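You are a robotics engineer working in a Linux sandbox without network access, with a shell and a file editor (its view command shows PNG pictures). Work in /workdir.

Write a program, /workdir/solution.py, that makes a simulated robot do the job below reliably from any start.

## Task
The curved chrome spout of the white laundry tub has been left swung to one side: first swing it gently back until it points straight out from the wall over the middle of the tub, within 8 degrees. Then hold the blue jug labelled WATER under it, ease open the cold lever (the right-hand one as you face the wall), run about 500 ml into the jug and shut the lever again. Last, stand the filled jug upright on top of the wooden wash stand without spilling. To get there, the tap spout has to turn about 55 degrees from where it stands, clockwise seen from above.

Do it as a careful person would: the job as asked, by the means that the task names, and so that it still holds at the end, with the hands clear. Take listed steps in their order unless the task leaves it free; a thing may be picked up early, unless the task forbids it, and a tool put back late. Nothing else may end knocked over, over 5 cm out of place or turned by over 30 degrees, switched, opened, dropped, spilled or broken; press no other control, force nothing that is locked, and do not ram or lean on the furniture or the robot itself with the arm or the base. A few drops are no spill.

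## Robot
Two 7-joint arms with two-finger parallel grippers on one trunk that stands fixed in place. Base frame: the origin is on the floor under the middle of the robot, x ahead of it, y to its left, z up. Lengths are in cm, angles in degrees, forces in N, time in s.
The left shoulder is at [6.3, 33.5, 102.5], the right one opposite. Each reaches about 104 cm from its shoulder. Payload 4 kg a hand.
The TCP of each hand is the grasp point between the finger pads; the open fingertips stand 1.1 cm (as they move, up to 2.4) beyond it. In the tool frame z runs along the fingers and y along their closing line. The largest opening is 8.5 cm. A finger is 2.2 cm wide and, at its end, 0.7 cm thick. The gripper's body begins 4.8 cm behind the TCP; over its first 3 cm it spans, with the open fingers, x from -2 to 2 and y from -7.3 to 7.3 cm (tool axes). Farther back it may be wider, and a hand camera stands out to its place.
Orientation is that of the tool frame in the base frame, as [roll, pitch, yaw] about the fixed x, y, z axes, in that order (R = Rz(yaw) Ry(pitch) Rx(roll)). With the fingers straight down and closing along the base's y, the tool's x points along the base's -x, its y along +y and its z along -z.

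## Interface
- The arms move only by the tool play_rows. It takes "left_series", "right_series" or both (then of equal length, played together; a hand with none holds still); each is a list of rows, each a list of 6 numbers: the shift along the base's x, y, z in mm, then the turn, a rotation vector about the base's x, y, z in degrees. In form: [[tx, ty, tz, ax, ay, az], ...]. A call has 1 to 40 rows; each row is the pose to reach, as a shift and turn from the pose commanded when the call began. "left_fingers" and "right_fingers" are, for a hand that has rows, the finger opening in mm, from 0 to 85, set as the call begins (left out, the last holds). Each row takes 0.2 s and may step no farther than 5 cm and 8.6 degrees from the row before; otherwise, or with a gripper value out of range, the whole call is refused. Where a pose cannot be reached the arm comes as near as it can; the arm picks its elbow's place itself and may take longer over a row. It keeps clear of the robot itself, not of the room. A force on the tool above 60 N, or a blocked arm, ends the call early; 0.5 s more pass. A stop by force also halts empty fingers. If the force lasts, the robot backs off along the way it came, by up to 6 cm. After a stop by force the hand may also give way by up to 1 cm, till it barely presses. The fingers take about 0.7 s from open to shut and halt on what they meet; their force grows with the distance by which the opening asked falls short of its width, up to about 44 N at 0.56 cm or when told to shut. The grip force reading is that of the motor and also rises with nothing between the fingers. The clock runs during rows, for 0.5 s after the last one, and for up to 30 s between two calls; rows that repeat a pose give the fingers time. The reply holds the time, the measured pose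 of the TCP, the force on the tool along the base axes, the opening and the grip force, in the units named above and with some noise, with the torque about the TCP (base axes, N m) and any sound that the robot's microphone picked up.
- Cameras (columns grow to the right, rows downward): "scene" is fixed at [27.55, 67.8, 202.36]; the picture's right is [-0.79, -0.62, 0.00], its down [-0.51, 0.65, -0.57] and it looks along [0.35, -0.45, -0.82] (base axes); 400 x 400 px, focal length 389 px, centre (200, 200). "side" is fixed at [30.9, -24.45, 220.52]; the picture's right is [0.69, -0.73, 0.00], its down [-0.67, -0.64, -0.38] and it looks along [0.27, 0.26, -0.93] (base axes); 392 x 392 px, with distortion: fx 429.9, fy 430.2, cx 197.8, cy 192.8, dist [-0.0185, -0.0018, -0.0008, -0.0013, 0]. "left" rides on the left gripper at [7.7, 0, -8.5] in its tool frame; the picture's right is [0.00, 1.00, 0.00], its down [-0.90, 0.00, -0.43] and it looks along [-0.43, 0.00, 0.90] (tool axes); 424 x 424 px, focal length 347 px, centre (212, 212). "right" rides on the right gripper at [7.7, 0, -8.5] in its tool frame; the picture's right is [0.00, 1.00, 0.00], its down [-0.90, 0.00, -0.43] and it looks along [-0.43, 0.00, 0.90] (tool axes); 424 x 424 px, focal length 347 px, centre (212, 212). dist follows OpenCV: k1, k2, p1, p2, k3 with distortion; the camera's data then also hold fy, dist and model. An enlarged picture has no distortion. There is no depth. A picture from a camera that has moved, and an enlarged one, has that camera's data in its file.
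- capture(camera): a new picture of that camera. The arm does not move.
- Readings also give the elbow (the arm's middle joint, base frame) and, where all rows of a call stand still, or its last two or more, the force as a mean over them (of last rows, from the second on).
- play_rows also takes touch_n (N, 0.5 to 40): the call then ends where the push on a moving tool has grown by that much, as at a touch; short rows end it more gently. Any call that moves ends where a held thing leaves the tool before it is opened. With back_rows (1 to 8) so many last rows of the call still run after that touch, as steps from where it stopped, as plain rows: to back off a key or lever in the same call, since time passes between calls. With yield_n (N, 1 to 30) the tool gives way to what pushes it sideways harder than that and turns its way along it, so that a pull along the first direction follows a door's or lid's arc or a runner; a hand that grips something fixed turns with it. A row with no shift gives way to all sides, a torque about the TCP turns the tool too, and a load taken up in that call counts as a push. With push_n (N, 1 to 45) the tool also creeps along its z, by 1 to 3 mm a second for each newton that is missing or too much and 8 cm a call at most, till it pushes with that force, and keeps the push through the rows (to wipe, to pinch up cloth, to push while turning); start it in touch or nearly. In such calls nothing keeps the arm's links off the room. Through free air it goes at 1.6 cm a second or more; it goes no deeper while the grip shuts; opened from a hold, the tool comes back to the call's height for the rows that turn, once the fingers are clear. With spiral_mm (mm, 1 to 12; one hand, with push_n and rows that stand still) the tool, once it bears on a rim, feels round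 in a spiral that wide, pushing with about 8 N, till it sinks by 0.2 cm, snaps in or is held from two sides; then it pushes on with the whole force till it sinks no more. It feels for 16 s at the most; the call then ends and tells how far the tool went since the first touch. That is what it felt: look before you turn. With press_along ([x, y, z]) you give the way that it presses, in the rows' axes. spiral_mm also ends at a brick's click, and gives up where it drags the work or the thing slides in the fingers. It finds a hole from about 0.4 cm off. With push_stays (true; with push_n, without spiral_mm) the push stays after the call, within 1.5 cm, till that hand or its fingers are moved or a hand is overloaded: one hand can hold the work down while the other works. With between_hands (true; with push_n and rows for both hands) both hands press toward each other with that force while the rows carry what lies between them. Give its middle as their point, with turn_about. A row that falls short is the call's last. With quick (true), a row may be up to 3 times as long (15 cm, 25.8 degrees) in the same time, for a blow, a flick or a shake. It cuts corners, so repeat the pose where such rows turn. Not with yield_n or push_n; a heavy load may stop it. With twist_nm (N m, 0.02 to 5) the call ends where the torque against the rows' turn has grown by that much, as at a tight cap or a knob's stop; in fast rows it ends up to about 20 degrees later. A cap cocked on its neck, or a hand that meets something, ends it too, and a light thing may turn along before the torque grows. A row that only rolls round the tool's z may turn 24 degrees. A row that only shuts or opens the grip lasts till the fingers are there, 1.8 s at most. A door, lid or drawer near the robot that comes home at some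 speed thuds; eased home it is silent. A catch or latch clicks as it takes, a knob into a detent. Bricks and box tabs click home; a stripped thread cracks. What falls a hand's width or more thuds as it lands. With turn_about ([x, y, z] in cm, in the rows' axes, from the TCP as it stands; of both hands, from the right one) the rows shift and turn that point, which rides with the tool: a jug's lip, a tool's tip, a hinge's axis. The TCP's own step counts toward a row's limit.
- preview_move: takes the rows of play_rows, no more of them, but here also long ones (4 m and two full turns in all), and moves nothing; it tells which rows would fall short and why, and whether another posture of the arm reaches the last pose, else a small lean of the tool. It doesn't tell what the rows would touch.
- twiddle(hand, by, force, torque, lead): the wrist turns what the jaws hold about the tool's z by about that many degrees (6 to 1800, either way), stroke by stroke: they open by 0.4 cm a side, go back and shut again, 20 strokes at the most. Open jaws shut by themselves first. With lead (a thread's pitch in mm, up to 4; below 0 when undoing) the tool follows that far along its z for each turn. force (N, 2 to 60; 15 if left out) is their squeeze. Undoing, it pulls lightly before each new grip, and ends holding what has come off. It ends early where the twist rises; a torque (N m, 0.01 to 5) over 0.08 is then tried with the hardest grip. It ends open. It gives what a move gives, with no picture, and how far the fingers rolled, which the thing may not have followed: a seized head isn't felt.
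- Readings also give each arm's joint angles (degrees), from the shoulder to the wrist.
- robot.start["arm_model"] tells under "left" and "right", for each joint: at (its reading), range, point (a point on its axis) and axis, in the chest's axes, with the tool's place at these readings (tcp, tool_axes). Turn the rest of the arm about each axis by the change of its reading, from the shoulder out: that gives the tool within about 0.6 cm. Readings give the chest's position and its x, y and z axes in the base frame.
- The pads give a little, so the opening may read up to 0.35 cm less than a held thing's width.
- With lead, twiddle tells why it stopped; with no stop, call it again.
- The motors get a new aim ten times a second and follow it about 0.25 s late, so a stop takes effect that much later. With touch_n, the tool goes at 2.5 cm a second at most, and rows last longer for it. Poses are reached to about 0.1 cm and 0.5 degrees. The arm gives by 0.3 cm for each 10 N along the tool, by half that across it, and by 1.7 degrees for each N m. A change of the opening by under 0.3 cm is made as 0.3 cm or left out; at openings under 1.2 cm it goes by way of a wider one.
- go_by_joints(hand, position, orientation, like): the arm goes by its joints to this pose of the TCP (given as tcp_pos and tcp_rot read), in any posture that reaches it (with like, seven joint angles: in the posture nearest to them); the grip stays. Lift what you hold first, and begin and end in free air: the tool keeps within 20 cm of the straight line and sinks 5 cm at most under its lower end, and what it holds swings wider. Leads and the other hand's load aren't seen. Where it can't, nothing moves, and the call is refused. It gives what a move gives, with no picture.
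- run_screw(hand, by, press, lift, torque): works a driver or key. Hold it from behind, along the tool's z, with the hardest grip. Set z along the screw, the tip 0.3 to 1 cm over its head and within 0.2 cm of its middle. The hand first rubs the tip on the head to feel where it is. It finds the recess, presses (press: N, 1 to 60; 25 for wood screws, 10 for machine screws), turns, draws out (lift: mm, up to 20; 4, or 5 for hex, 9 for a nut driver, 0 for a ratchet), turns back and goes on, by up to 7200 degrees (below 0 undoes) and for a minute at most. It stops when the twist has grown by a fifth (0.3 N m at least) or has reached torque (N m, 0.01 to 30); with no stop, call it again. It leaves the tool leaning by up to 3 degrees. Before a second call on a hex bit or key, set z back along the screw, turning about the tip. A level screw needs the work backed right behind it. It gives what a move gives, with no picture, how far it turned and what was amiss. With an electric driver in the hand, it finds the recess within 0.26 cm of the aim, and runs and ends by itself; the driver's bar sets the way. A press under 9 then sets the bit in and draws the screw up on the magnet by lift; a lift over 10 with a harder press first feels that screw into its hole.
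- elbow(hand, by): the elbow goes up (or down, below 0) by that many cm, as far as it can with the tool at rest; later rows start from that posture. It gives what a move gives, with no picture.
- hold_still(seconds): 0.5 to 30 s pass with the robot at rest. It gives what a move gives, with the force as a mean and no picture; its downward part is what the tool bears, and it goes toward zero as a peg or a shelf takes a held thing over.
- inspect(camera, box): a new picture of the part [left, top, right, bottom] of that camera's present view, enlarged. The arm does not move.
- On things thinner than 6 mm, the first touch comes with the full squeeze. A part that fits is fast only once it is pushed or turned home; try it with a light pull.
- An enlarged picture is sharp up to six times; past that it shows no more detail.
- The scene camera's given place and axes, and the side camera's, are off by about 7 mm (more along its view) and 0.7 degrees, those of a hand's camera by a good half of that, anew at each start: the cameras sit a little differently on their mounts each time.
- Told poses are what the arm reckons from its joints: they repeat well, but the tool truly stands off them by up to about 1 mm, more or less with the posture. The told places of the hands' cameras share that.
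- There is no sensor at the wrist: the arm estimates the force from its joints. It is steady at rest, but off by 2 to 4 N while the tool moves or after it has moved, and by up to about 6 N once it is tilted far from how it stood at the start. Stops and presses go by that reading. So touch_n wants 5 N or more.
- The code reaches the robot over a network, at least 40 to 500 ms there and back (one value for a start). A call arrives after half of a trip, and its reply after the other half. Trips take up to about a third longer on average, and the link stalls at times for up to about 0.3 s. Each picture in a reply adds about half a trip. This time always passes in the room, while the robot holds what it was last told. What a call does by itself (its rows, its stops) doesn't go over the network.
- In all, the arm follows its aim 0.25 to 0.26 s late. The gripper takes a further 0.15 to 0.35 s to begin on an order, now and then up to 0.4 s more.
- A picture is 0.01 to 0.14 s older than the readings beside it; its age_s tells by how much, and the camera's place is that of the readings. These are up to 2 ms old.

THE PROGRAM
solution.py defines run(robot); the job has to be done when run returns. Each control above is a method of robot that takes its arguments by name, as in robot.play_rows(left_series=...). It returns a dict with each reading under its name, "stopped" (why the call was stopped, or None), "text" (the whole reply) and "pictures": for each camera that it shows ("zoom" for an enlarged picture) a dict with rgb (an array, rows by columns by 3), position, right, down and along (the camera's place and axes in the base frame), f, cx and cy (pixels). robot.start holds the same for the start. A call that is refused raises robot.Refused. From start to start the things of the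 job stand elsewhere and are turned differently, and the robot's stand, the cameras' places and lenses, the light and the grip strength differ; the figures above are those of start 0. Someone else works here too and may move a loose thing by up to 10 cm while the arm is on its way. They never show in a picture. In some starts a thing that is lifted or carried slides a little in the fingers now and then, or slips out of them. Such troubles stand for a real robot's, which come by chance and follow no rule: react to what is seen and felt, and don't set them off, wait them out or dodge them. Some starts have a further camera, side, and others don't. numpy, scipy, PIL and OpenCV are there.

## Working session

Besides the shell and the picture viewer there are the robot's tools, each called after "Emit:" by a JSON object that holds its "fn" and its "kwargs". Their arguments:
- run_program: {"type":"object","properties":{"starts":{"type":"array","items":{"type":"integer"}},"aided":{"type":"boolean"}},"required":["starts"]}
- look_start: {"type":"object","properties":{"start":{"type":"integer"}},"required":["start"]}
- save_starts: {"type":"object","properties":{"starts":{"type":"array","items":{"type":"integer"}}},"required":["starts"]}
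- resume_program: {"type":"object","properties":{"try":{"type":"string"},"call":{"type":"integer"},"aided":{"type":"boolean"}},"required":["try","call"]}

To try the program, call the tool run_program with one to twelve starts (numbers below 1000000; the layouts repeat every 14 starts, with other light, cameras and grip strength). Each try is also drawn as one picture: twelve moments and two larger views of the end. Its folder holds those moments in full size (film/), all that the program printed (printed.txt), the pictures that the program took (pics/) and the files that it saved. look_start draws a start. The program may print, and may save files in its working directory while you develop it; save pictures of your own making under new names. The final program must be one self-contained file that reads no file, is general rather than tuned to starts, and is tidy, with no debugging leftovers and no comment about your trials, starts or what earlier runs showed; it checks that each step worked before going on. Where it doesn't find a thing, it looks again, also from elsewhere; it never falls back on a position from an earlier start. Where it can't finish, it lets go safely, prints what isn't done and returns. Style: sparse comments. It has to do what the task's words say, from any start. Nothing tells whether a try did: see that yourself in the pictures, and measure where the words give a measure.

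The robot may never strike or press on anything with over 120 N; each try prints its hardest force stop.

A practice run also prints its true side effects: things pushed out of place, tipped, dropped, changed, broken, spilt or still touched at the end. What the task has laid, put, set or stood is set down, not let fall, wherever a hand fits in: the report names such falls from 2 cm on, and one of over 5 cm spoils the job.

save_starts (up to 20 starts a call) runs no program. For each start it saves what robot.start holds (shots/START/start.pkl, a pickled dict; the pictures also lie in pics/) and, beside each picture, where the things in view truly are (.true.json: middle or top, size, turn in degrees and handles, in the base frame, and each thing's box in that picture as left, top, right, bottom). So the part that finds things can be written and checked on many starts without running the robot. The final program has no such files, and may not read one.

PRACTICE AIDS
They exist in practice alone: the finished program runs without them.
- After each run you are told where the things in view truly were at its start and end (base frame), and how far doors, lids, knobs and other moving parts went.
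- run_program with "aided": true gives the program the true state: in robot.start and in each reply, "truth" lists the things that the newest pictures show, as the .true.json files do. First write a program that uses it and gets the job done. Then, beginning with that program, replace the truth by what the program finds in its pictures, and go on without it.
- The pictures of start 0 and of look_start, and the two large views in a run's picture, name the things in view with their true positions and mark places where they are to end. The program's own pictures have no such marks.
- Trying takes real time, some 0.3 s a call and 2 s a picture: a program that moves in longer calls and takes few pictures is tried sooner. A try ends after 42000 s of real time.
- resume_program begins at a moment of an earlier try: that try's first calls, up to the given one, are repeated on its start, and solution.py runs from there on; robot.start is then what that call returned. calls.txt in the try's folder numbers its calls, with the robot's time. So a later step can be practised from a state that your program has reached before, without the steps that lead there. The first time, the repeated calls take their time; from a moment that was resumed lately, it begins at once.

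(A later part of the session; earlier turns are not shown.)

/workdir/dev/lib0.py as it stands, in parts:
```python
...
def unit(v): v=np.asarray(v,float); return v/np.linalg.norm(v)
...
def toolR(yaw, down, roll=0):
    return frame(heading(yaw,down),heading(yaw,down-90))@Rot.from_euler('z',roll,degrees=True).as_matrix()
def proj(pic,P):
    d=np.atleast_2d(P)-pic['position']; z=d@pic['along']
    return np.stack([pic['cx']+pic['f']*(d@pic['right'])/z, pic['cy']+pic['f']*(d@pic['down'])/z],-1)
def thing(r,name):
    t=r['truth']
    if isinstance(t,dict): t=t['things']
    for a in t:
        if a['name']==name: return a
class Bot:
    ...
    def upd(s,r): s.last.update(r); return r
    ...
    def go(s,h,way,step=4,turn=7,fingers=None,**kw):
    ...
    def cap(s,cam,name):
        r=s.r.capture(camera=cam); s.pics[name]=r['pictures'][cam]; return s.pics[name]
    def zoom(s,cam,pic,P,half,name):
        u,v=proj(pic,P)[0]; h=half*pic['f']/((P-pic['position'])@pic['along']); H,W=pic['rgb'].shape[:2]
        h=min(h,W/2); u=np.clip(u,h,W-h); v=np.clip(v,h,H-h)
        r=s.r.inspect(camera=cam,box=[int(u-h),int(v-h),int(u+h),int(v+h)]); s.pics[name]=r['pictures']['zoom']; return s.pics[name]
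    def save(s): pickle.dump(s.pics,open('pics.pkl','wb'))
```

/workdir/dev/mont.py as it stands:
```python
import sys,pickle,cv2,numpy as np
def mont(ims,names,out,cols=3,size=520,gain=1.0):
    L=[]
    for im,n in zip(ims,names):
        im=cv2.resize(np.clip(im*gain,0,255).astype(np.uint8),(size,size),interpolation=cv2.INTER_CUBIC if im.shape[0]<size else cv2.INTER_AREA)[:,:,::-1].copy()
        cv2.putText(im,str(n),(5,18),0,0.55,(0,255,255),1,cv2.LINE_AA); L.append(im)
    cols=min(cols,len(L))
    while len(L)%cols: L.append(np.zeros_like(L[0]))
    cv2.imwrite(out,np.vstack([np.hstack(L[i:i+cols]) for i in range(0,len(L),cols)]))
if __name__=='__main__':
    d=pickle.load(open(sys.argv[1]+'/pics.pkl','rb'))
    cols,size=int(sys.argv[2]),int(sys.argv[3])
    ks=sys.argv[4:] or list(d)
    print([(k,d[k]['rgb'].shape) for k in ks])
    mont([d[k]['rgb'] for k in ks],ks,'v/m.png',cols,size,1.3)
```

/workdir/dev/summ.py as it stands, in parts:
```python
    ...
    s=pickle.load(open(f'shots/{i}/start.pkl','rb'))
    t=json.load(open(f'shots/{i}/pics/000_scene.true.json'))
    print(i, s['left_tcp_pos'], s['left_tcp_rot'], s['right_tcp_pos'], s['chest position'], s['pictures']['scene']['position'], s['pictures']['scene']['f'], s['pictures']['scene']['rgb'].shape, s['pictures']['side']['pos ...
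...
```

View /workdir/v/m.png

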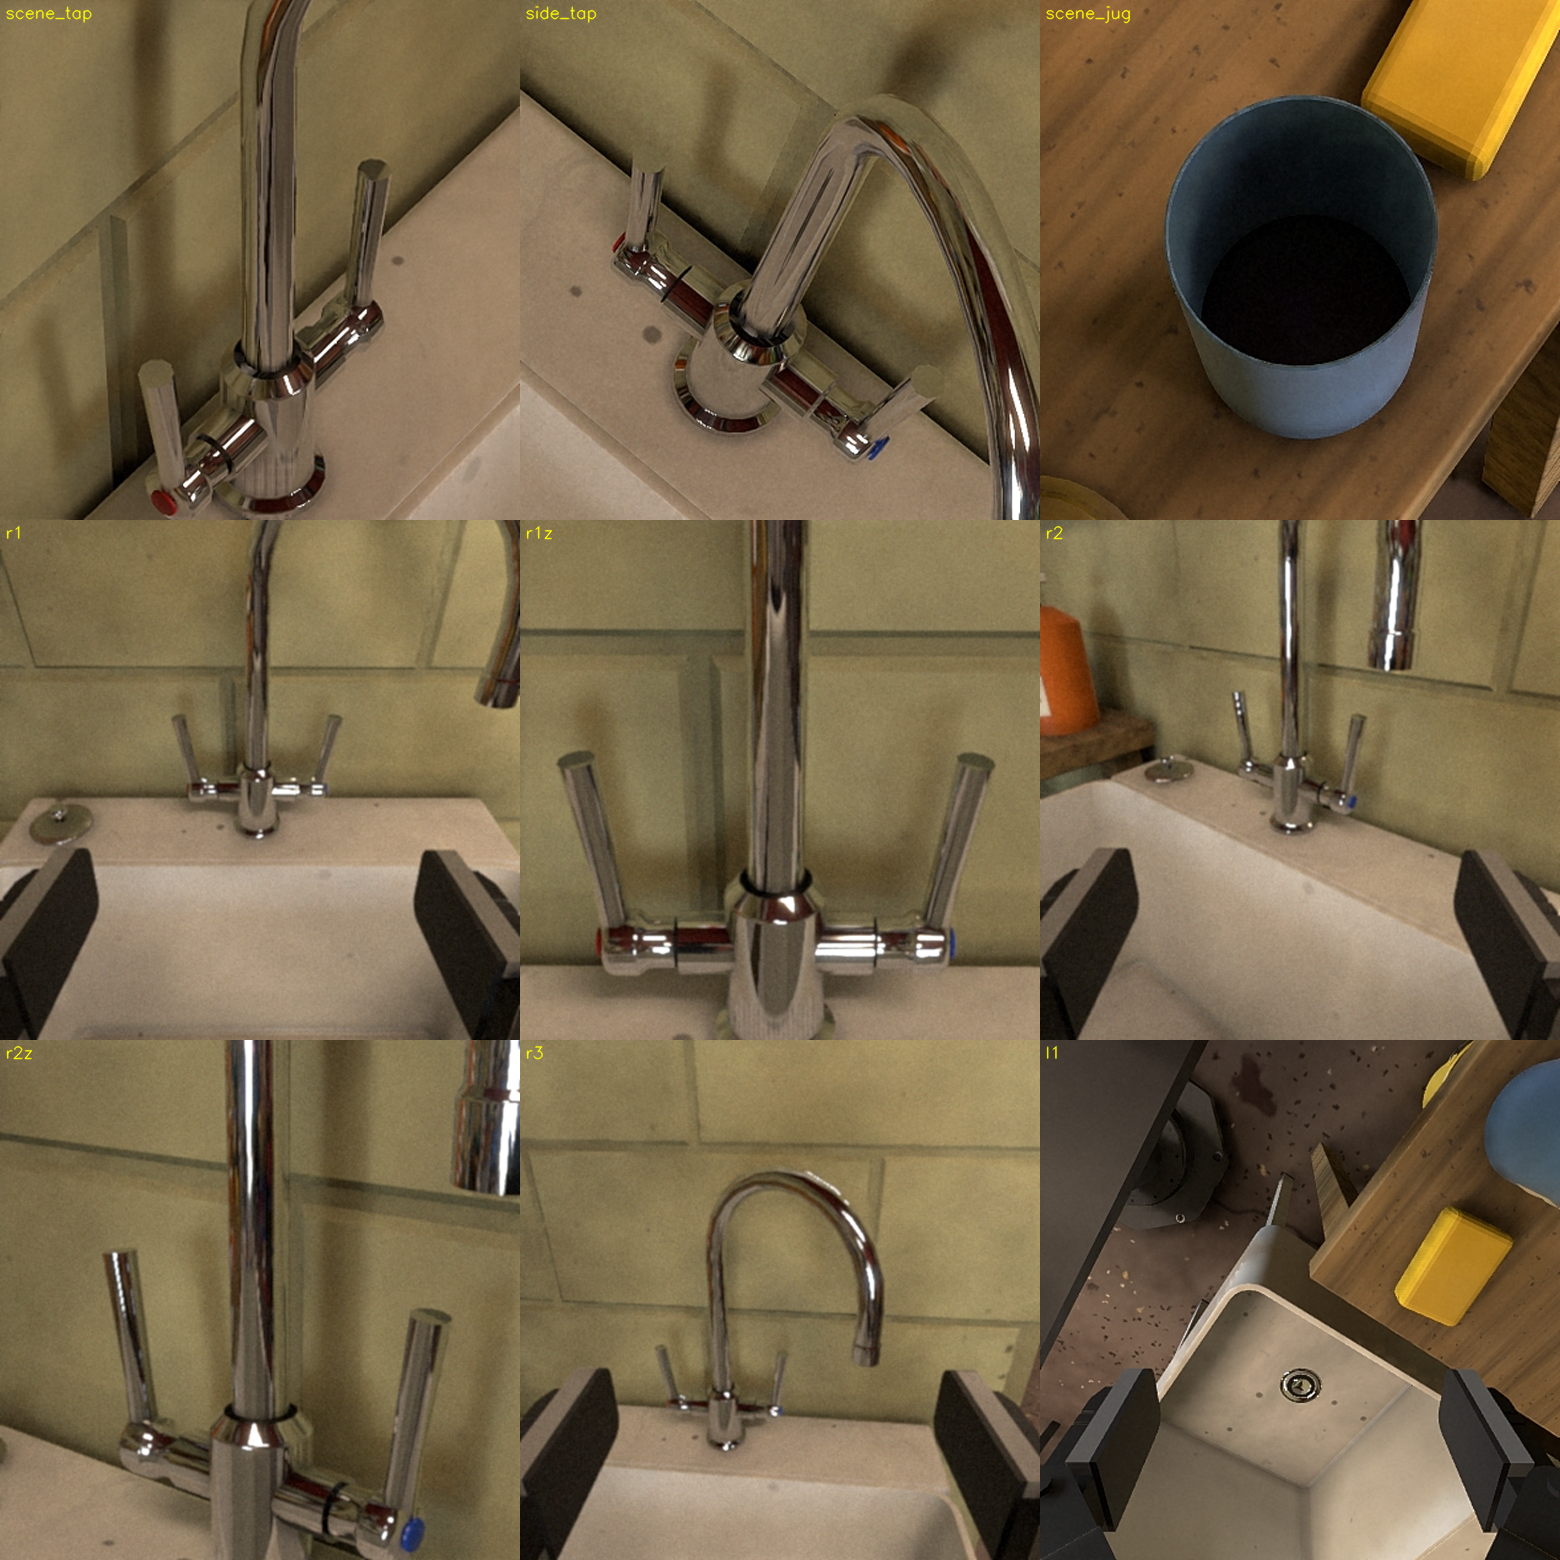

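View /workdir/runs/003_start0/film.png

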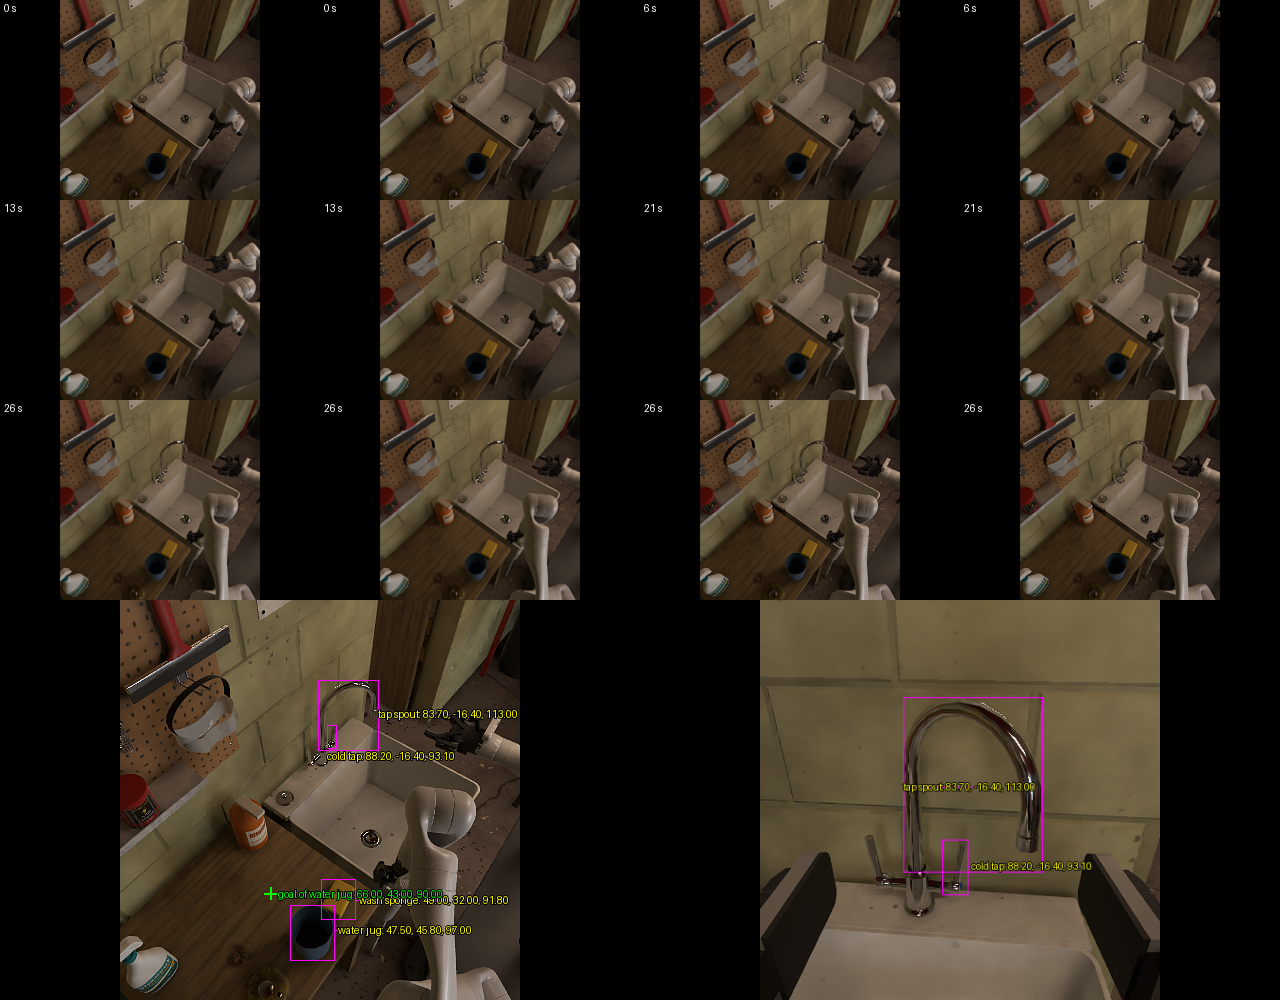

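```bash
cd /workdir; cat >> dev/lib0.py <<'E'

class Kin:
    def __init__(s,start,h):
        m=start['arm_model'][h]; C=np.array(start['chest axes']).T; c=np.array(start['chest position'])
        s.at=np.array(m['at']); s.rng=np.array(m['range']); s.pt=np.array(m['point'])@C.T+c
        s.ax=np.array([unit(a) for a in np.array(m['axis'])@C.T]); s.tcp=C@m['tcp']+c; s.R=Rot.from_matrix(C@np.array(m['tool_axes']).T).as_matrix()
    def fk(s,q):
        R=np.eye(3); t=np.zeros(3); pts=[]; axs=[]
        Ms=Rot.from_rotvec(s.ax*np.radians(q-s.at)[:,None]).as_matrix()
        for p,a,M in zip(s.pt,s.ax,Ms):
            pts.append(R@p+t); axs.append(R@a); t=t+R@(p-M@p); R=R@M
        return R@s.tcp+t,R@s.R,np.array(pts),np.array(axs)
    def ik(s,p,R,q0,rest=None,it=60):
        q=np.array(q0,float); rest=q.copy() if rest is None else np.array(rest,float)
        for k in range(it):
            x,S,pts,axs=s.fk(q)
            e=np.r_[p-x,30*Rot.from_matrix(R@S.T).as_rotvec()]
            J=np.vstack([np.cross(axs,x-pts).T,30*axs.T])
            Ji=J.T@np.linalg.inv(J@J.T+4*np.eye(6))
            d=np.degrees(Ji@e)+(0.3*(np.eye(7)-Ji@J)@((rest-q)*[0,0,1,0,0,0,0]) if k<it-15 else 0)
            q=np.clip(q+d*min(1,20/max(abs(d).max(),1e-9)),s.rng[:,0],s.rng[:,1])
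        return q,np.linalg.norm(e)
def euler(R): return [float(a) for a in Rot.from_matrix(R).as_euler('xyz',degrees=True)]
def jgo(b,h,p,R,q0):
    k=Kin(b.r.start,h); q,e=k.ik(np.array(p,float),R,q0)
    r=b.upd(b.r.go_by_joints(hand=h,position=[float(a) for a in p],orientation=euler(R),like=[float(a) for a in q]))
    print('jgo',h,r['time'],q.round(),round(e,2),r[h+'_joint angles'],r[h+'_tcp_pos'],r['stopped'])
E
cat > dev/t1.py <<'E'
exec(open('dev/lib0.py').read())
np.set_printoptions(suppress=True,precision=1,linewidth=150)
s=pickle.load(open('shots/0/start.pkl','rb'))
for h in ['left','right']:
    k=Kin(s,h)
    for q in ([0,0,0,90,0,45,0],[0,0,0,90,0,45,90],[0,0,0,90,0,45,-90]):
        x,R,pts,_=k.fk(np.array(q,float)); print(h,q,x,R[:,0],R[:,2],pts[3],pts[5])
k=Kin(s,'right'); print(k.fk(np.array([-86.3, -39.6, -106.1, 125.1, -28.0, -27.0, -17.3]))[0])
for i in range(20):
    s=pickle.load(open(f'shots/{i}/start.pkl','rb')); print(i,s['left_joint angles'],s['right_joint angles'])
E
python3 dev/t1.py; head -c 1500 runs/003_start0/printed.txt
```

```text
left [0, 0, 0, 90, 0, 45, 0] [ 59.3  32.8 122.6] [ 0.7 -0.   0.7] [ 0.7 -0.  -0.7] [  6.   33.5 144.5] [ 37.5  32.9 144.5]
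left [0, 0, 0, 90, 0, 45, 90] [ 59.3  32.8 122.7] [-0. -1. -0.] [ 0.7 -0.  -0.7] [  6.   33.5 144.5] [ 37.5  32.9 144.5]
left [0, 0, 0, 90, 0, 45, -90] [ 59.3  32.8 122.7] [0. 1. 0.] [ 0.7 -0.  -0.7] [  6.   33.5 144.5] [ 37.5  32.9 144.5]
right [0, 0, 0, 90, 0, 45, 0] [ 59.3 -32.9 122.6] [ 0.7 -0.   0.7] [ 0.7 -0.  -0.7] [  6.  -33.6 144.5] [ 37.4 -32.9 144.5]
right [0, 0, 0, 90, 0, 45, 90] [ 59.3 -32.9 122.7] [ 0.  1. -0.] [ 0.7 -0.  -0.7] [  6.  -33.6 144.5] [ 37.4 -32.9 144.5]
right [0, 0, 0, 90, 0, 45, -90] [ 59.3 -32.9 122.6] [-0. -1.  0.] [ 0.7 -0.  -0.7] [  6.  -33.6 144.5] [ 37.4 -32.9 144.5]
[ 58.2 -10.  110. ]
0 [32.9, -3.3, 6.5, 80.9, 0.4, 102.5, 153.8] [-12.9, 6.6, 31.2, 67.3, -3.6, 106.9, -137.1]
1 [35.6, -0.6, 7.2, 78.2, 0.1, 102.4, 151.8] [-14.6, 7.0, 33.8, 66.0, -4.1, 108.2, -133.1]
2 [38.4, 10.3, 1.7, 66.1, -0.3, 103.5, 143.2] [29.1, 4.1, -3.2, 73.4, 0.2, 102.5, 147.8]
3 [30.7, 4.8, -0.9, 66.3, 0.1, 108.9, 148.4] [-16.3, 5.7, 29.3, 72.1, -3.0, 102.8, -135.1]
4 [35.8, 9.9, -1.3, 66.5, 0.2, 103.5, 143.0] [33.3, 6.2, -0.5, 71.0, 0.0, 102.8, 146.2]
5 [22.8, 6.1, -12.4, 71.3, 1.3, 102.7, 145.2] [31.2, 3.5, -0.3, 74.0, 0.0, 102.5, 148.4]
6 [29.7, 1.1, 0.2, 76.5, 0.0, 102.4, 150.5] [31.2, 5.0, -1.8, 72.3, 0.1, 102.7, 146.9]
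7 [23.7, 1.0, -5.6, 76.7, 0.0, 102.3, 150.6] [-14.7, 5.8, 29.6, 72.1, -2.9, 102.9, -136.5]
8 [26.9, 5.6, -7.2, 71.7, 0.7, 102.7, 146.1] [-14.7, 7.6, 34.0, 63.3, -4.6, 110.4, -133.1]
9 [32.6, 2.1, 2.4, 75.5, -0.1, 102.5, 149.8] [-13.7, 5.8, 33.8, 72.2, -3.4, 102.9, -133.3]
10 [21.8, 1.1, -7.8, 76.6, 0.2, 102.4, 150.5] [30.3, 6.6, -4.4, 70.5, 0.5, 102.8, 145.4]
11 [23.3, 2.9, -7.9, 74.7, 0.4, 102.4, 148.7] [29.5, 4.8, -3.5, 72.6, 0.3, 102.6, 147.1]
12 [29.3, 0.4, 0.4, 77.2, 0.0, 102.4, 151.1] [-15.6, 5.8, 31.7, 72.2, -3.1, 102.9, -133.5]
13 [34.0, 7.0, -0.5, 70.0, 0.2, 102.9, 145.2] [-34.3, 5.7, 9.0, 71.6, -0.9, 102.8, -136.9]
14 [24.8, 1.7, -5.3, 76.0, 0.3, 102.4, 150.0] [-13.7, 5.7, 29.1, 72.1, -2.9, 102.8, -137.9]
15 [31.2, 5.3, -1.0, 66.4, 0.1, 108.4, 147.9] [32.8, 5.5, -0.4, 71.8, 0.1, 102.7, 146.7]
16 [38.1, 9.1, 2.4, 67.5, -0.4, 103.3, 144.2] [29.4, 1.0, 0.0, 76.6, 0.1, 102.4, 150.5]
17 [30.9, -0.4, 2.6, 78.0, 0.0, 102.4, 151.8] [31.3, 4.3, -0.9, 73.1, 0.1, 102.6, 147.8]
18 [30.5, 2.9, -0.5, 74.5, 0.0, 102.4, 148.9] [31.2, 3.5, -0.3, 74.0, 0.0, 102.5, 148.5]
19 [30.9, 4.8, -0.9, 67.2, 0.1, 108.0, 148.2] [29.5, 1.8, -0.5, 75.8, 0.0, 102.4, 149.9]
[{'name': 'tap spout', 'centre': [83.7, -16.4, 113.0], 'handles': [[77.3, -25.6, 109.3]], 'moves': 'turns', 'axis': [0.0, 0.0, 1.0], 'pivot': [88.2, -10.0, 95.0], 'now': 55.0, 'shut_open': [0.0, 60.0]}, {'name': 'water jug', 'centre': [47.5, 45.8, 97.0], 'size': [11.0, 10.7, 14.0], 'yaw': 43.0, 'tilt': 0, 'foot_top_z': [90.0, 104.0]}, {'name': 'wash stand', 'top': [66.0, 43.0, 90.0], 'size': [36.0, 48.0], 'yaw': -90.0}, {'name': 'wash sponge', 'centre': [49.0, 32.0, 91.8], 'corners': [[46.9, 26.8, 92.3], [52.8, 27.8, 92.3], [51.1, 37.2, 92.3], [45.3, 36.1, 92.3]], 'top_z': 93.5}]
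go right t 6.0 [41.4, -54.75, 122.4] want [ 41.4 -54.7 122.4] F [1.5, -0.1, 2.5] T [-0.02, 0.26, -0.11] open 8.52 0.0 J [-27.6, 16.3, 6.8, 54.3, -2.1, 109.5, 33.4] None []
time: 6.0
left_tcp_pos: [31.47, 20.54, 120.29]
left_tcp_rot: [179.9, -0.1, 179.9]
left_force: [0.4, -0.1, 0.2]
left_torque: [0.02, 0.06, 0.0]
left_opening: 8.52
left_grasp_force: 0.0
left_joint angles: [32.9, -3.3, 6.5, 80.9, 0.4, 102.5, 153.8]
left_elbow: [4.3, 34.69, 144.52]
right_tcp_pos: [41.4, -54.75, 122.4]
right_tcp_rot: [180.0, -0.1, 0.0]
right_force: [1.5, -0.1, 2.5]
right_torque: [-0.02, 0.26, -0.11]
right_opening: 8.52
right_grasp_force: 0.0
right_joint angles: [-27.6, 16.3, 6.8, 54.3, -2.1, 109.5, 33.4]
right_elbow: [16.31, -39.01, 142.88]
right joints allow a turn about the tool's z of: [220.0, -150.0]
chest position: [-0.0, -0.01, 102.46]
chest axes: [[1.0, 0.0, 0.0], [0.0, 1.0, 0.0], [0.0, 0.0, 1.0]]
go right t 10.3 
```

```bash
cd /workdir; cat > dev/e2.py <<'E'
def run(robot):
    b=Bot(robot)
    P=np.array(thing(robot.start,'tap spout')['pivot']); J=np.array(thing(robot.start,'water jug')['centre'])
    jgo(b,'right',[45,-33,120],toolR(0,45),[0,0,0,90,0,45,0])
    jgo(b,'left',[45,33,120],toolR(0,45),[0,0,0,90,0,45,0])
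    b.cap('right','r0'); b.cap('left','l0')
    b.go('left',[([52,38,128],toolR(5,20))]); b.cap('left','l1')
    b.go('left',[([62,12,128],toolR(55,20))]); b.cap('left','l2')
    b.go('left',[([55,62,128],toolR(0,20))]); b.cap('left','l3')
    b.go('left',[([52,15,112],toolR(-10,45))],fingers=25)
    for c in ['scene','side']:
        b.zoom(c,robot.start['pictures'][c],np.array([46,16,120.]),17,c+'_hand')
    b.go('right',[([55,-25,122],toolR(95,0))]); b.cap('right','rhand')
    b.go('left',[([45,33,120],toolR(0,45))])
    for i,(d,yaw,down) in enumerate([((-32,0,22),-5,10),((-30,-22,22),30,10),((-28,14,22),-35,10),((-22,-3,10),0,25),((-20,-25,8),50,20),((-35,0,35),0,45)]):
        r=b.go('right',[(P+[-32,d[1],d[2]],toolR(yaw,down)),(P+d,toolR(yaw,down))])
        pic=b.cap('right',f'r{i+1}'); b.zoom('right',pic,P+[0,-3,1],10,f'r{i+1}z')
        b.go('right',[(P+[-32,d[1],d[2]],toolR(yaw,down))])
    print(robot.capture(camera='right')['truth'])
    b.save()
E
cat dev/lib0.py dev/e2.py > solution.py
```

```text
(no output)
```

Emit:
{"fn": "run_program", "kwargs": {"starts": [0], "aided": true}}

```text
start 0: the program ran to its end; ended at 70 s after 41 calls; force stops 0; side effects: none; picture: runs/004_start0/film.png
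truly, at the start (base frame, cm): tap spout middle [83.7, -16.4, 113.0], turned to 55.0 degrees (shut 0.0, open 60.0); water jug middle [47.5, 45.8, 97.0], turned 43.0 degrees; wash stand top [66.0, 43.0, 90.0], turned -90.0 degrees; wash sponge middle [49.0, 32.0, 91.8]
truly, at the end (base frame, cm): tap spout middle [83.7, -16.4, 113.0], turned to 55.0 degrees (shut 0.0, open 60.0); water jug middle [47.5, 45.8, 97.0], turned 43.0 degrees; wash stand top [66.0, 43.0, 90.0], turned -90.0 degrees; wash sponge middle [49.0, 32.0, 91.8]; hand cleaner pump middle [81.1, 32.0, 110.6], slid to -0.0 (shut 0.0, open 2.2); muddy hub cover middle [49.0, 62.9, 91.6], turned -90.0 degrees; hand cleaner bottle middle [84.0, 32.0, 98.5], turned -90.0 degrees
truly, parts that move: tap spout turns from 0 (shut) to 60 (open) degrees: 55 at the start, 55 to 55 on the way, 55 at the end; hand cleaner pump slides from 0 (shut) to 22 (open) mm: -0 at the start, -0 to -0 on the way, -0 at the end; spray bottle trigger turns from 0 (shut) to 20 (open) degrees: -0 at the start, -0 to -0 on the way, -0 at the end; hot tap turns from 0 (shut) to 85 (open) degrees: 0 at the start, 0 to 0 on the way, 0 at the end; cold tap turns from 0 (shut) to 85 (open) degrees: -0 at the start, -0 to -0 on the way, -0 at the end
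en 8.52 0.1 J [93.9, -66.2, 64.2, 128.4, -70.5, -23.2, 124.9] None []
go right t 51.8 [60.18, 3.88, 116.88] want [ 60.2   4.  117. ] F [1.0, -0.7, 1.1] T [0.06, 0.31, -0.05] open 8.52 0.1 J [80.3, 53.5, 47.0, 57.7, -134.7, -75.9, 83.8] None []
go right t 52.7 [56.26, 3.97, 117.03] want [ 56.2   4.  117. ] F [3.3, -0.3, 0.4] T [-0.15, 0.16, -0.32] open 8.52 0.0 J [85.5, 50.4, 46.7, 63.7, -132.9, -76.8, 80.8] None []
go right t 55.8 [66.21, -12.96, 104.98] want [ 66.2 -13.  105. ] F [1.1, -1.2, 1.8] T [-0.09, 0.33, -0.02] open 8.52 0.1 J [63.7, 27.5, 43.7, 115.3, -41.3, -18.6, 12.5] None []
go right t 57.1 [56.15, -12.91, 105.01] want [ 56.2 -13.  105. ] F [4.3, 0.6, 0.4] T [-0.16, 0.26, -0.3] open 8.52 0.0 J [83.6, 19.7, 52.4, 129.3, -53.8, -26.7, 20.9] None []
go right t 61.3 [68.19, -35.09, 103.03] want [ 68.2 -35.  103. ] F [0.3, -0.7, 1.3] T [-0.29, 0.19, -0.11] open 8.52 0.1 J [-23.7, 39.6, 9.0, 93.1, 95.1, -73.8, -50.5] None []
go right t 62.8 [56.17, -34.93, 102.95] want [ 56.2 -35.  103. ] F [1.6, -0.5, 0.9] T [-0.23, 0.19, 0.11] open 8.52 0.1 J [-29.1, 30.1, 11.8, 114.0, 97.8, -78.3, -37.3] None []
go right t 68.6 [53.19, -9.88, 129.98] want [ 53.2 -10.  130. ] F [0.3, 0.4, -1.4] T [-0.23, -0.13, -0.09] open 8.52 0.0 J [-97.8, -47.5, -48.6, 70.2, 115.4, -90.2, -164.7] None []
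go right t 69.5 [56.29, -10.16, 130.1] want [ 56.2 -10.  130. ] F [2.1, -0.3, 0.0] T [-0.19, 0.06, -0.25] open 8.52 0.1 J [-103.3, -46.7, -52.8, 65.9, 113.8, -89.8, -165.9] None []
[{'name': 'tap spout', 'centre': [83.7, -16.4, 113.0], 'handles': [[77.3, -25.6, 109.3]], 'moves': 'turns', 'axis': [0.0, 0.0, 1.0], 'pivot': [88.2, -10.0, 95.0], 'now': 55.0, 'shut_open': [0.0, 60.0]}, {'name': 'water jug', 'centre': [47.5, 45.8, 97.0], 'size': [11.0, 10.7, 14.0], 'yaw': 43.0, 'tilt': 0, 'foot_top_z': [90.0, 104.0]}, {'name': 'wash stand', 'top': [66.0, 43.0, 90.0], 'size': [36.0, 48.0], 'yaw': -90.0}, {'name': 'wash sponge', 'centre': [49.0, 32.0, 91.8], 'corners': [[46.9, 26.8, 92.3], [52.8, 27.8, 92.3], [51.1, 37.2, 92.3], [45.3, 36.1, 92.3]], 'top_z': 93.5}, {'name': 'hand cleaner pump', 'centre': [81.1, 32.0, 110.6], 'moves': 'slides', 'axis': [0.0, 0.0, -1.0], 'now': -0.0, 'shut_open': [0.0, 2.2]}, {'name': 'muddy hub cover', 'centre': [49.0, 62.9, 91.6], 'size': [11.6, 11.6, 3.2], 'yaw': -90.0, 'tilt': 0, 'foot_top_z': [90.0, 93.2]}, {'name': 'hand cleaner bottle', 'centre': [84.0, 32.0, 98.5], 'size': [9.7, 9.7, 17.0], 'yaw': -90.0, 'tilt': 0, 'foot_top_z': [90.0, 107.0]}]
```

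```bash
cd /workdir; cut -c1-220 runs/004_start0/printed.txt | head -20; python3 dev/mont.py runs/004_start0 3 500 r0 l0 l1 l2 l3 scene_hand side_hand rhand r6
```

```text
jgo right 7.7 [ -0. -20.  -0. 110.  -0.  45.   1.] 0.0 [-0.3, -20.0, 0.1, 110.4, -0.3, 44.4, 0.6] [44.99, -33.01, 120.02] None
jgo left 16.1 [ -1. -20.   0. 110.  -1.  45.   1.] 0.0 [-1.2, -19.9, -0.2, 110.2, -1.5, 44.6, 1.9] [45.04, 32.96, 119.99] None
go left t 17.6 [51.96, 38.03, 127.99] want [ 52  38 128] F [-0.8, 2.2, -1.3] T [-0.29, -0.25, -0.35] open 8.52 0.1 J [-2.5, -19.6, 3.7, 115.7, -1.2, 14.3, 2.7] None []
go left t 21.6 [61.97, 11.97, 128.07] want [ 62  12 128] F [-1.9, 3.9, -1.9] T [-0.17, -0.11, -0.52] open 8.52 0.0 J [-114.3, -57.5, -86.9, 35.9, -4.0, 90.2, -60.8] None []
go left t 26.7 [54.96, 62.14, 127.98] want [ 55  62 128] F [0.4, 3.7, -1.7] T [-0.2, -0.28, -0.46] open 8.52 0.1 J [57.9, -26.4, 86.2, 96.6, -29.5, 29.4, 61.5] None []
go left t 30.2 [52.03, 14.94, 112.08] want [ 52  15 112] F [-2.1, 1.4, -3.1] T [-0.36, -0.48, -0.16] open 2.47 0.0 J [1.8, -1.2, -27.2, 110.7, 26.5, 29.7, -37.3] None []
go right t 33.9 [55.02, -25.01, 121.98] want [ 55 -25 122] F [-1.9, -0.3, 3.0] T [-0.58, -0.14, -0.34] open 8.52 0.1 J [122.8, -70.7, 87.1, 73.4, -15.8, 77.3, 81.6] None []
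go left t 36.5 [45.1, 32.93, 119.91] want [ 45  33 120] F [-0.5, 1.4, -1.7] T [-0.32, -0.16, -0.17] open 2.47 0.1 J [2.0, -19.7, 1.3, 110.3, 1.1, 44.6, -1.3] None []
go right t 40.5 [56.19, -9.97, 117.01] want [ 56.2 -10.  117. ] F [0.8, -1.2, -0.2] T [0.01, 0.06, 0.08] open 8.52 0.1 J [173.6, -32.2, 100.4, 121.0, -65.4, -91.9, 57.6] None []
go right t 41.4 [56.18, -9.98, 116.97] want [ 56.2 -10.  117. ] F [0.8, -2.5, 0.7] T [0.0, 0.23, 0.31] open 8.52 0.0 J [172.8, -32.1, 99.9, 121.4, -65.1, -91.3, 57.7] None []
go right t 44.0 [58.23, -31.98, 117.02] want [ 58.2 -32.  117. ] F [2.6, -0.2, 0.4] T [-0.4, 0.17, 0.04] open 8.52 0.1 J [96.8, -66.9, 66.4, 126.1, -67.9, -23.1, 124.9] None []
go right t 45.0 [56.18, -31.98, 117.04] want [ 56.2 -32.  117. ] F [1.5, -1.4, -1.0] T [-0.11, 0.05, 0.02] open 8.52 0.1 J [93.9, -66.2, 64.2, 128.4, -70.5, -23.2, 124.9] None []
go right t 51.8 [60.18, 3.88, 116.88] want [ 60.2   4.  117. ] F [1.0, -0.7, 1.1] T [0.06, 0.31, -0.05] open 8.52 0.1 J [80.3, 53.5, 47.0, 57.7, -134.7, -75.9, 83.8] None []
go right t 52.7 [56.26, 3.97, 117.03] want [ 56.2   4.  117. ] F [3.3, -0.3, 0.4] T [-0.15, 0.16, -0.32] open 8.52 0.0 J [85.5, 50.4, 46.7, 63.7, -132.9, -76.8, 80.8] None []
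go right t 55.8 [66.21, -12.96, 104.98] want [ 66.2 -13.  105. ] F [1.1, -1.2, 1.8] T [-0.09, 0.33, -0.02] open 8.52 0.1 J [63.7, 27.5, 43.7, 115.3, -41.3, -18.6, 12.5] None []
go right t 57.1 [56.15, -12.91, 105.01] want [ 56.2 -13.  105. ] F [4.3, 0.6, 0.4] T [-0.16, 0.26, -0.3] open 8.52 0.0 J [83.6, 19.7, 52.4, 129.3, -53.8, -26.7, 20.9] None []
go right t 61.3 [68.19, -35.09, 103.03] want [ 68.2 -35.  103. ] F [0.3, -0.7, 1.3] T [-0.29, 0.19, -0.11] open 8.52 0.1 J [-23.7, 39.6, 9.0, 93.1, 95.1, -73.8, -50.5] None []
go right t 62.8 [56.17, -34.93, 102.95] want [ 56.2 -35.  103. ] F [1.6, -0.5, 0.9] T [-0.23, 0.19, 0.11] open 8.52 0.1 J [-29.1, 30.1, 11.8, 114.0, 97.8, -78.3, -37.3] None []
go right t 68.6 [53.19, -9.88, 129.98] want [ 53.2 -10.  130. ] F [0.3, 0.4, -1.4] T [-0.23, -0.13, -0.09] open 8.52 0.0 J [-97.8, -47.5, -48.6, 70.2, 115.4, -90.2, -164.7] None []
go right t 69.5 [56.29, -10.16, 130.1] want [ 56.2 -10.  130. ] F [2.1, -0.3, 0.0] T [-0.19, 0.06, -0.25] open 8.52 0.1 J [-103.3, -46.7, -52.8, 65.9, 113.8, -89.8, -165.9] None []
[('r0', (424, 424, 3)), ('l0', (424, 424, 3)), ('l1', (424, 424, 3)), ('l2', (424, 424, 3)), ('l3', (424, 424, 3)), ('scene_hand', (400, 400, 3)), ('side_hand', (392, 392, 3)), ('rhand', (424, 424, 3)), ('r6', (424, 424, 3))]
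```

View /workdir/v/m.png

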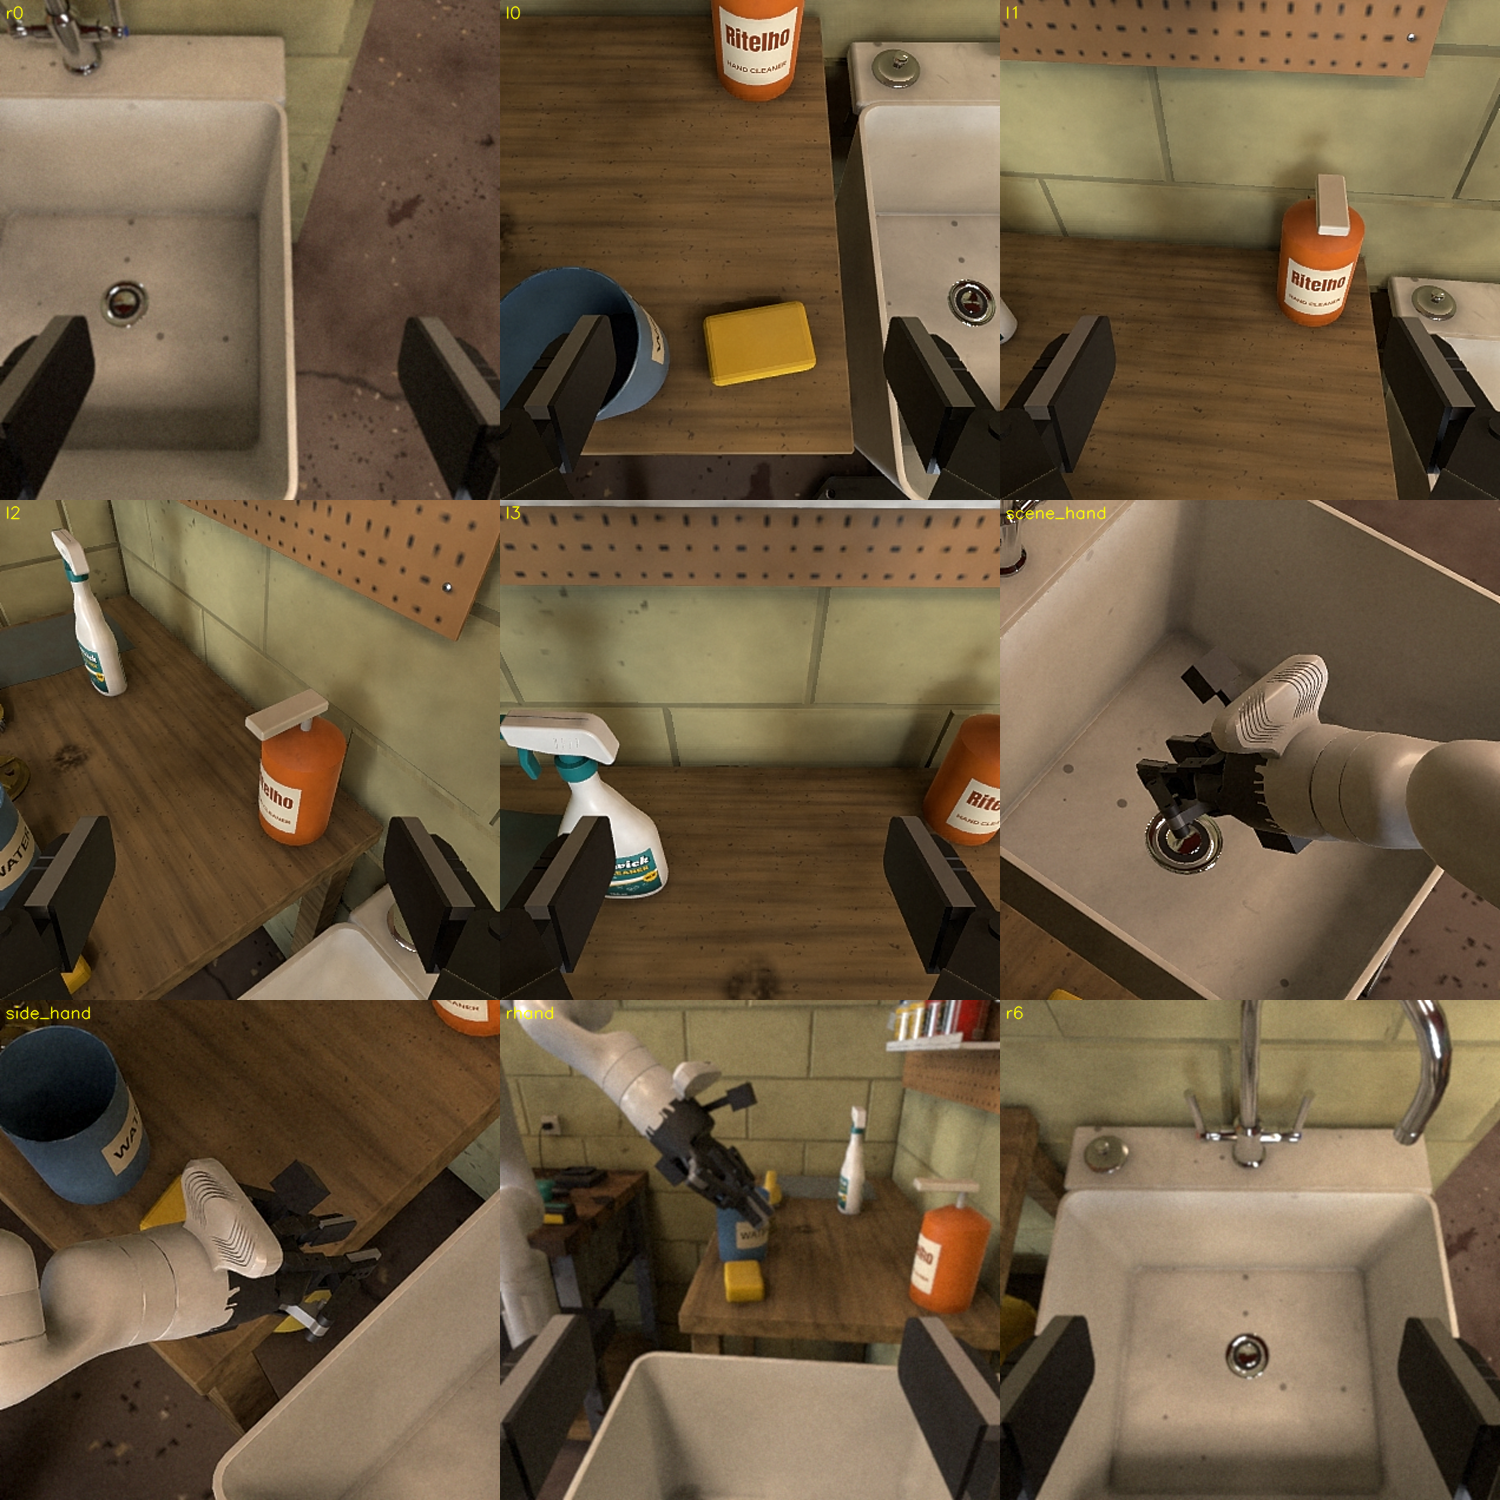

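```bash
cd /workdir; python3 dev/mont.py runs/004_start0 3 424 r1 r2 r3 r1z r2z r3z r4 r4z r5z
```

```text
[('r1', (424, 424, 3)), ('r2', (424, 424, 3)), ('r3', (424, 424, 3)), ('r1z', (424, 424, 3)), ('r2z', (424, 424, 3)), ('r3z', (424, 424, 3)), ('r4', (424, 424, 3)), ('r4z', (424, 424, 3)), ('r5z', (424, 424, 3))]
```

View /workdir/v/m.png

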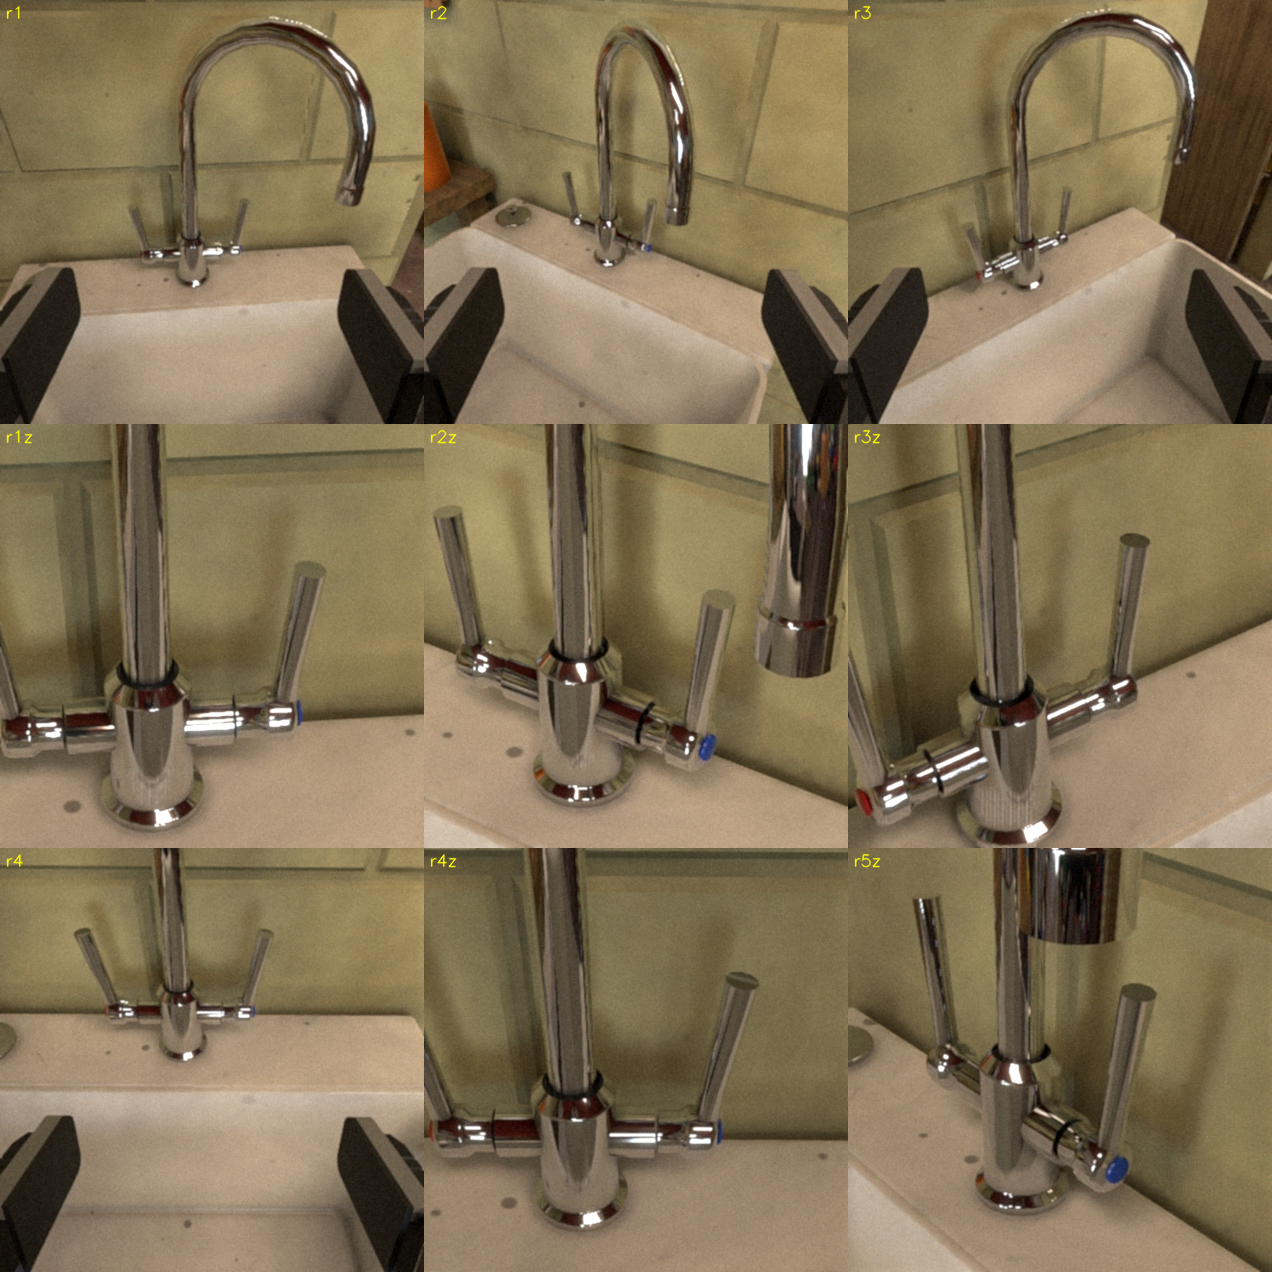

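```bash
cd /workdir; cat > dev/t2.py <<'E'
exec(open('dev/lib0.py').read())
import cv2,json
from scipy.optimize import least_squares
np.set_printoptions(suppress=True,precision=2,linewidth=150)
d=pickle.load(open('runs/004_start0/pics.pkl','rb')); P=np.array([88.2,-10,0]); k=.848
obs={'coldtop':dict(r1z=(310,145),r2z=(294,174),r3z=(286,117),r4z=(318,132),r5z=(290,144)),
'blue':dict(r2z=(283,323),r5z=(269,321),r4z=(296,284),r1z=(300,288)),
'hottop':dict(r2z=(24,89),r5z=(79,50),r4=(82,85)),
'red':dict(r3z=(17,377),r4z=(7,284),r4=(107,163)),
'collar':dict(r1z=(147,250),r2z=(154,222),r3z=(155,267),r4z=(149,236),r5z=(171,205)),
'outlet':dict(r1=(348,197),r2=(252,218),r3=(333,160)),
'backR':dict(r1=(351,246),r3=(290,208),r4=(415,167),r6=(434*k,127*k),r0=(284*k,36*k)),
'backL':dict(r1=(20,264),r2=(87,198),r6=(77*k,127*k)),
'drain':dict(r0=(125*k,303*k),r6=(247*k,356*k)),
}
def pj(pic,X,c):
    B=np.column_stack([pic['right'],pic['down'],pic['along']]); v=Rot.from_rotvec(np.radians(c[3:])).apply((X-pic['position'])@B-c[:3])
    return np.array([pic['cx']+pic['f']*v[0]/v[2],pic['cy']+pic['f']*v[1]/v[2]])
def res(x):
    r=[x[:6]/.4]
    for i,(n,o) in enumerate(obs.items()):
        for c,uv in o.items(): r.append(pj(d[c],x[6+3*i:9+3*i],x[:6])-uv)
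    return np.concatenate(r)
s=least_squares(res,np.r_[np.zeros(6),np.tile([88,-10,95.],len(obs))]); print(s.x[:6],np.std(s.fun))
for i,n in enumerate(obs): print(n,s.x[6+3*i:9+3*i]-P)
print({k:v for k,v in d['r2z'].items() if k!='rgb'},{k:v for k,v in d['r2'].items() if k!='rgb'})
xs,ys=np.meshgrid(np.arange(15,-65,-.125),np.arange(100,-40,-.125),indexing='ij')
out=[]
for names,z in ((['r6','r0'],88.5),(['l0'],88.5)):
  for n in names:
    pic=d[n]
    uv=proj(pic,np.stack([xs+P[0],ys+P[1],xs*0+z],-1).reshape(-1,3)).reshape(*xs.shape,2).astype(np.float32)
    im=cv2.remap(pic['rgb'],uv[...,0]-.5,uv[...,1]-.5,cv2.INTER_LINEAR); out.append(im)
im=np.max(out,0)
acc=0
for i in range(20):
    st=pickle.load(open(f'shots/{i}/start.pkl','rb')); Q=json.load(open(f'shots/{i}/pics/000_scene.true.json'))['things'][0]['pivot']; pic=st['pictures']['side']
    uv=proj(pic,np.stack([xs+Q[0],ys+Q[1],xs*0+88.5],-1).reshape(-1,3)).reshape(*xs.shape,2).astype(np.float32)
    acc=acc+cv2.remap(pic['rgb'],uv[...,0]-.5,uv[...,1]-.5,cv2.INTER_LINEAR)/20
ims=[im,np.clip(acc*1.6,0,255).astype(np.uint8)]
for im in ims:
    for x in range(-60,11,10):
        for y in range(-30,100,10):
            cv2.circle(im,((100-y)*8,(15-x)*8),1,(0,255,0),-1)
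            if y==90: cv2.putText(im,str(x),(5,(15-x)*8),0,.4,(0,255,0))
            if x==10: cv2.putText(im,str(y),((100-y)*8,20),0,.4,(0,255,0))
cv2.imwrite('v/m.png',np.vstack(ims)[:,:,::-1])
E
python3 dev/t2.py
```

```text
[ 0.12 -0.04  0.97 -0.2  -0.12  0.77] 1.4894686792392464
coldtop [ 0.13 -7.38 99.86]
blue [-0.17 -7.4  91.7 ]
hottop [ 0.17  7.6  99.63]
red [-0.06  7.31 91.5 ]
collar [ 0.02  0.02 94.46]
outlet [-11.11 -15.43 107.1 ]
backR [  4.99 -27.77  86.5 ]
backL [ 4.01 26.98 86.91]
drain [-26.9    0.24  54.04]
{'position': array([ 52.06, -35.51, 126.04]), 'right': array([ 0.5 , -0.86,  0.01]), 'down': array([-0.49, -0.29, -0.82]), 'along': array([ 0.71,  0.41, -0.57]), 'f': 1099.1, 'cx': 242.1, 'cy': 208.8, 'age_s': 0.113} {'position': array([ 52.04, -35.48, 126.02]), 'right': array([ 0.5 , -0.86,  0.01]), 'down': array([-0.49, -0.29, -0.82]), 'along': array([ 0.71,  0.41, -0.57]), 'f': 347.4, 'cx': 212.0, 'cy': 212.0, 'age_s': 0.132}
```

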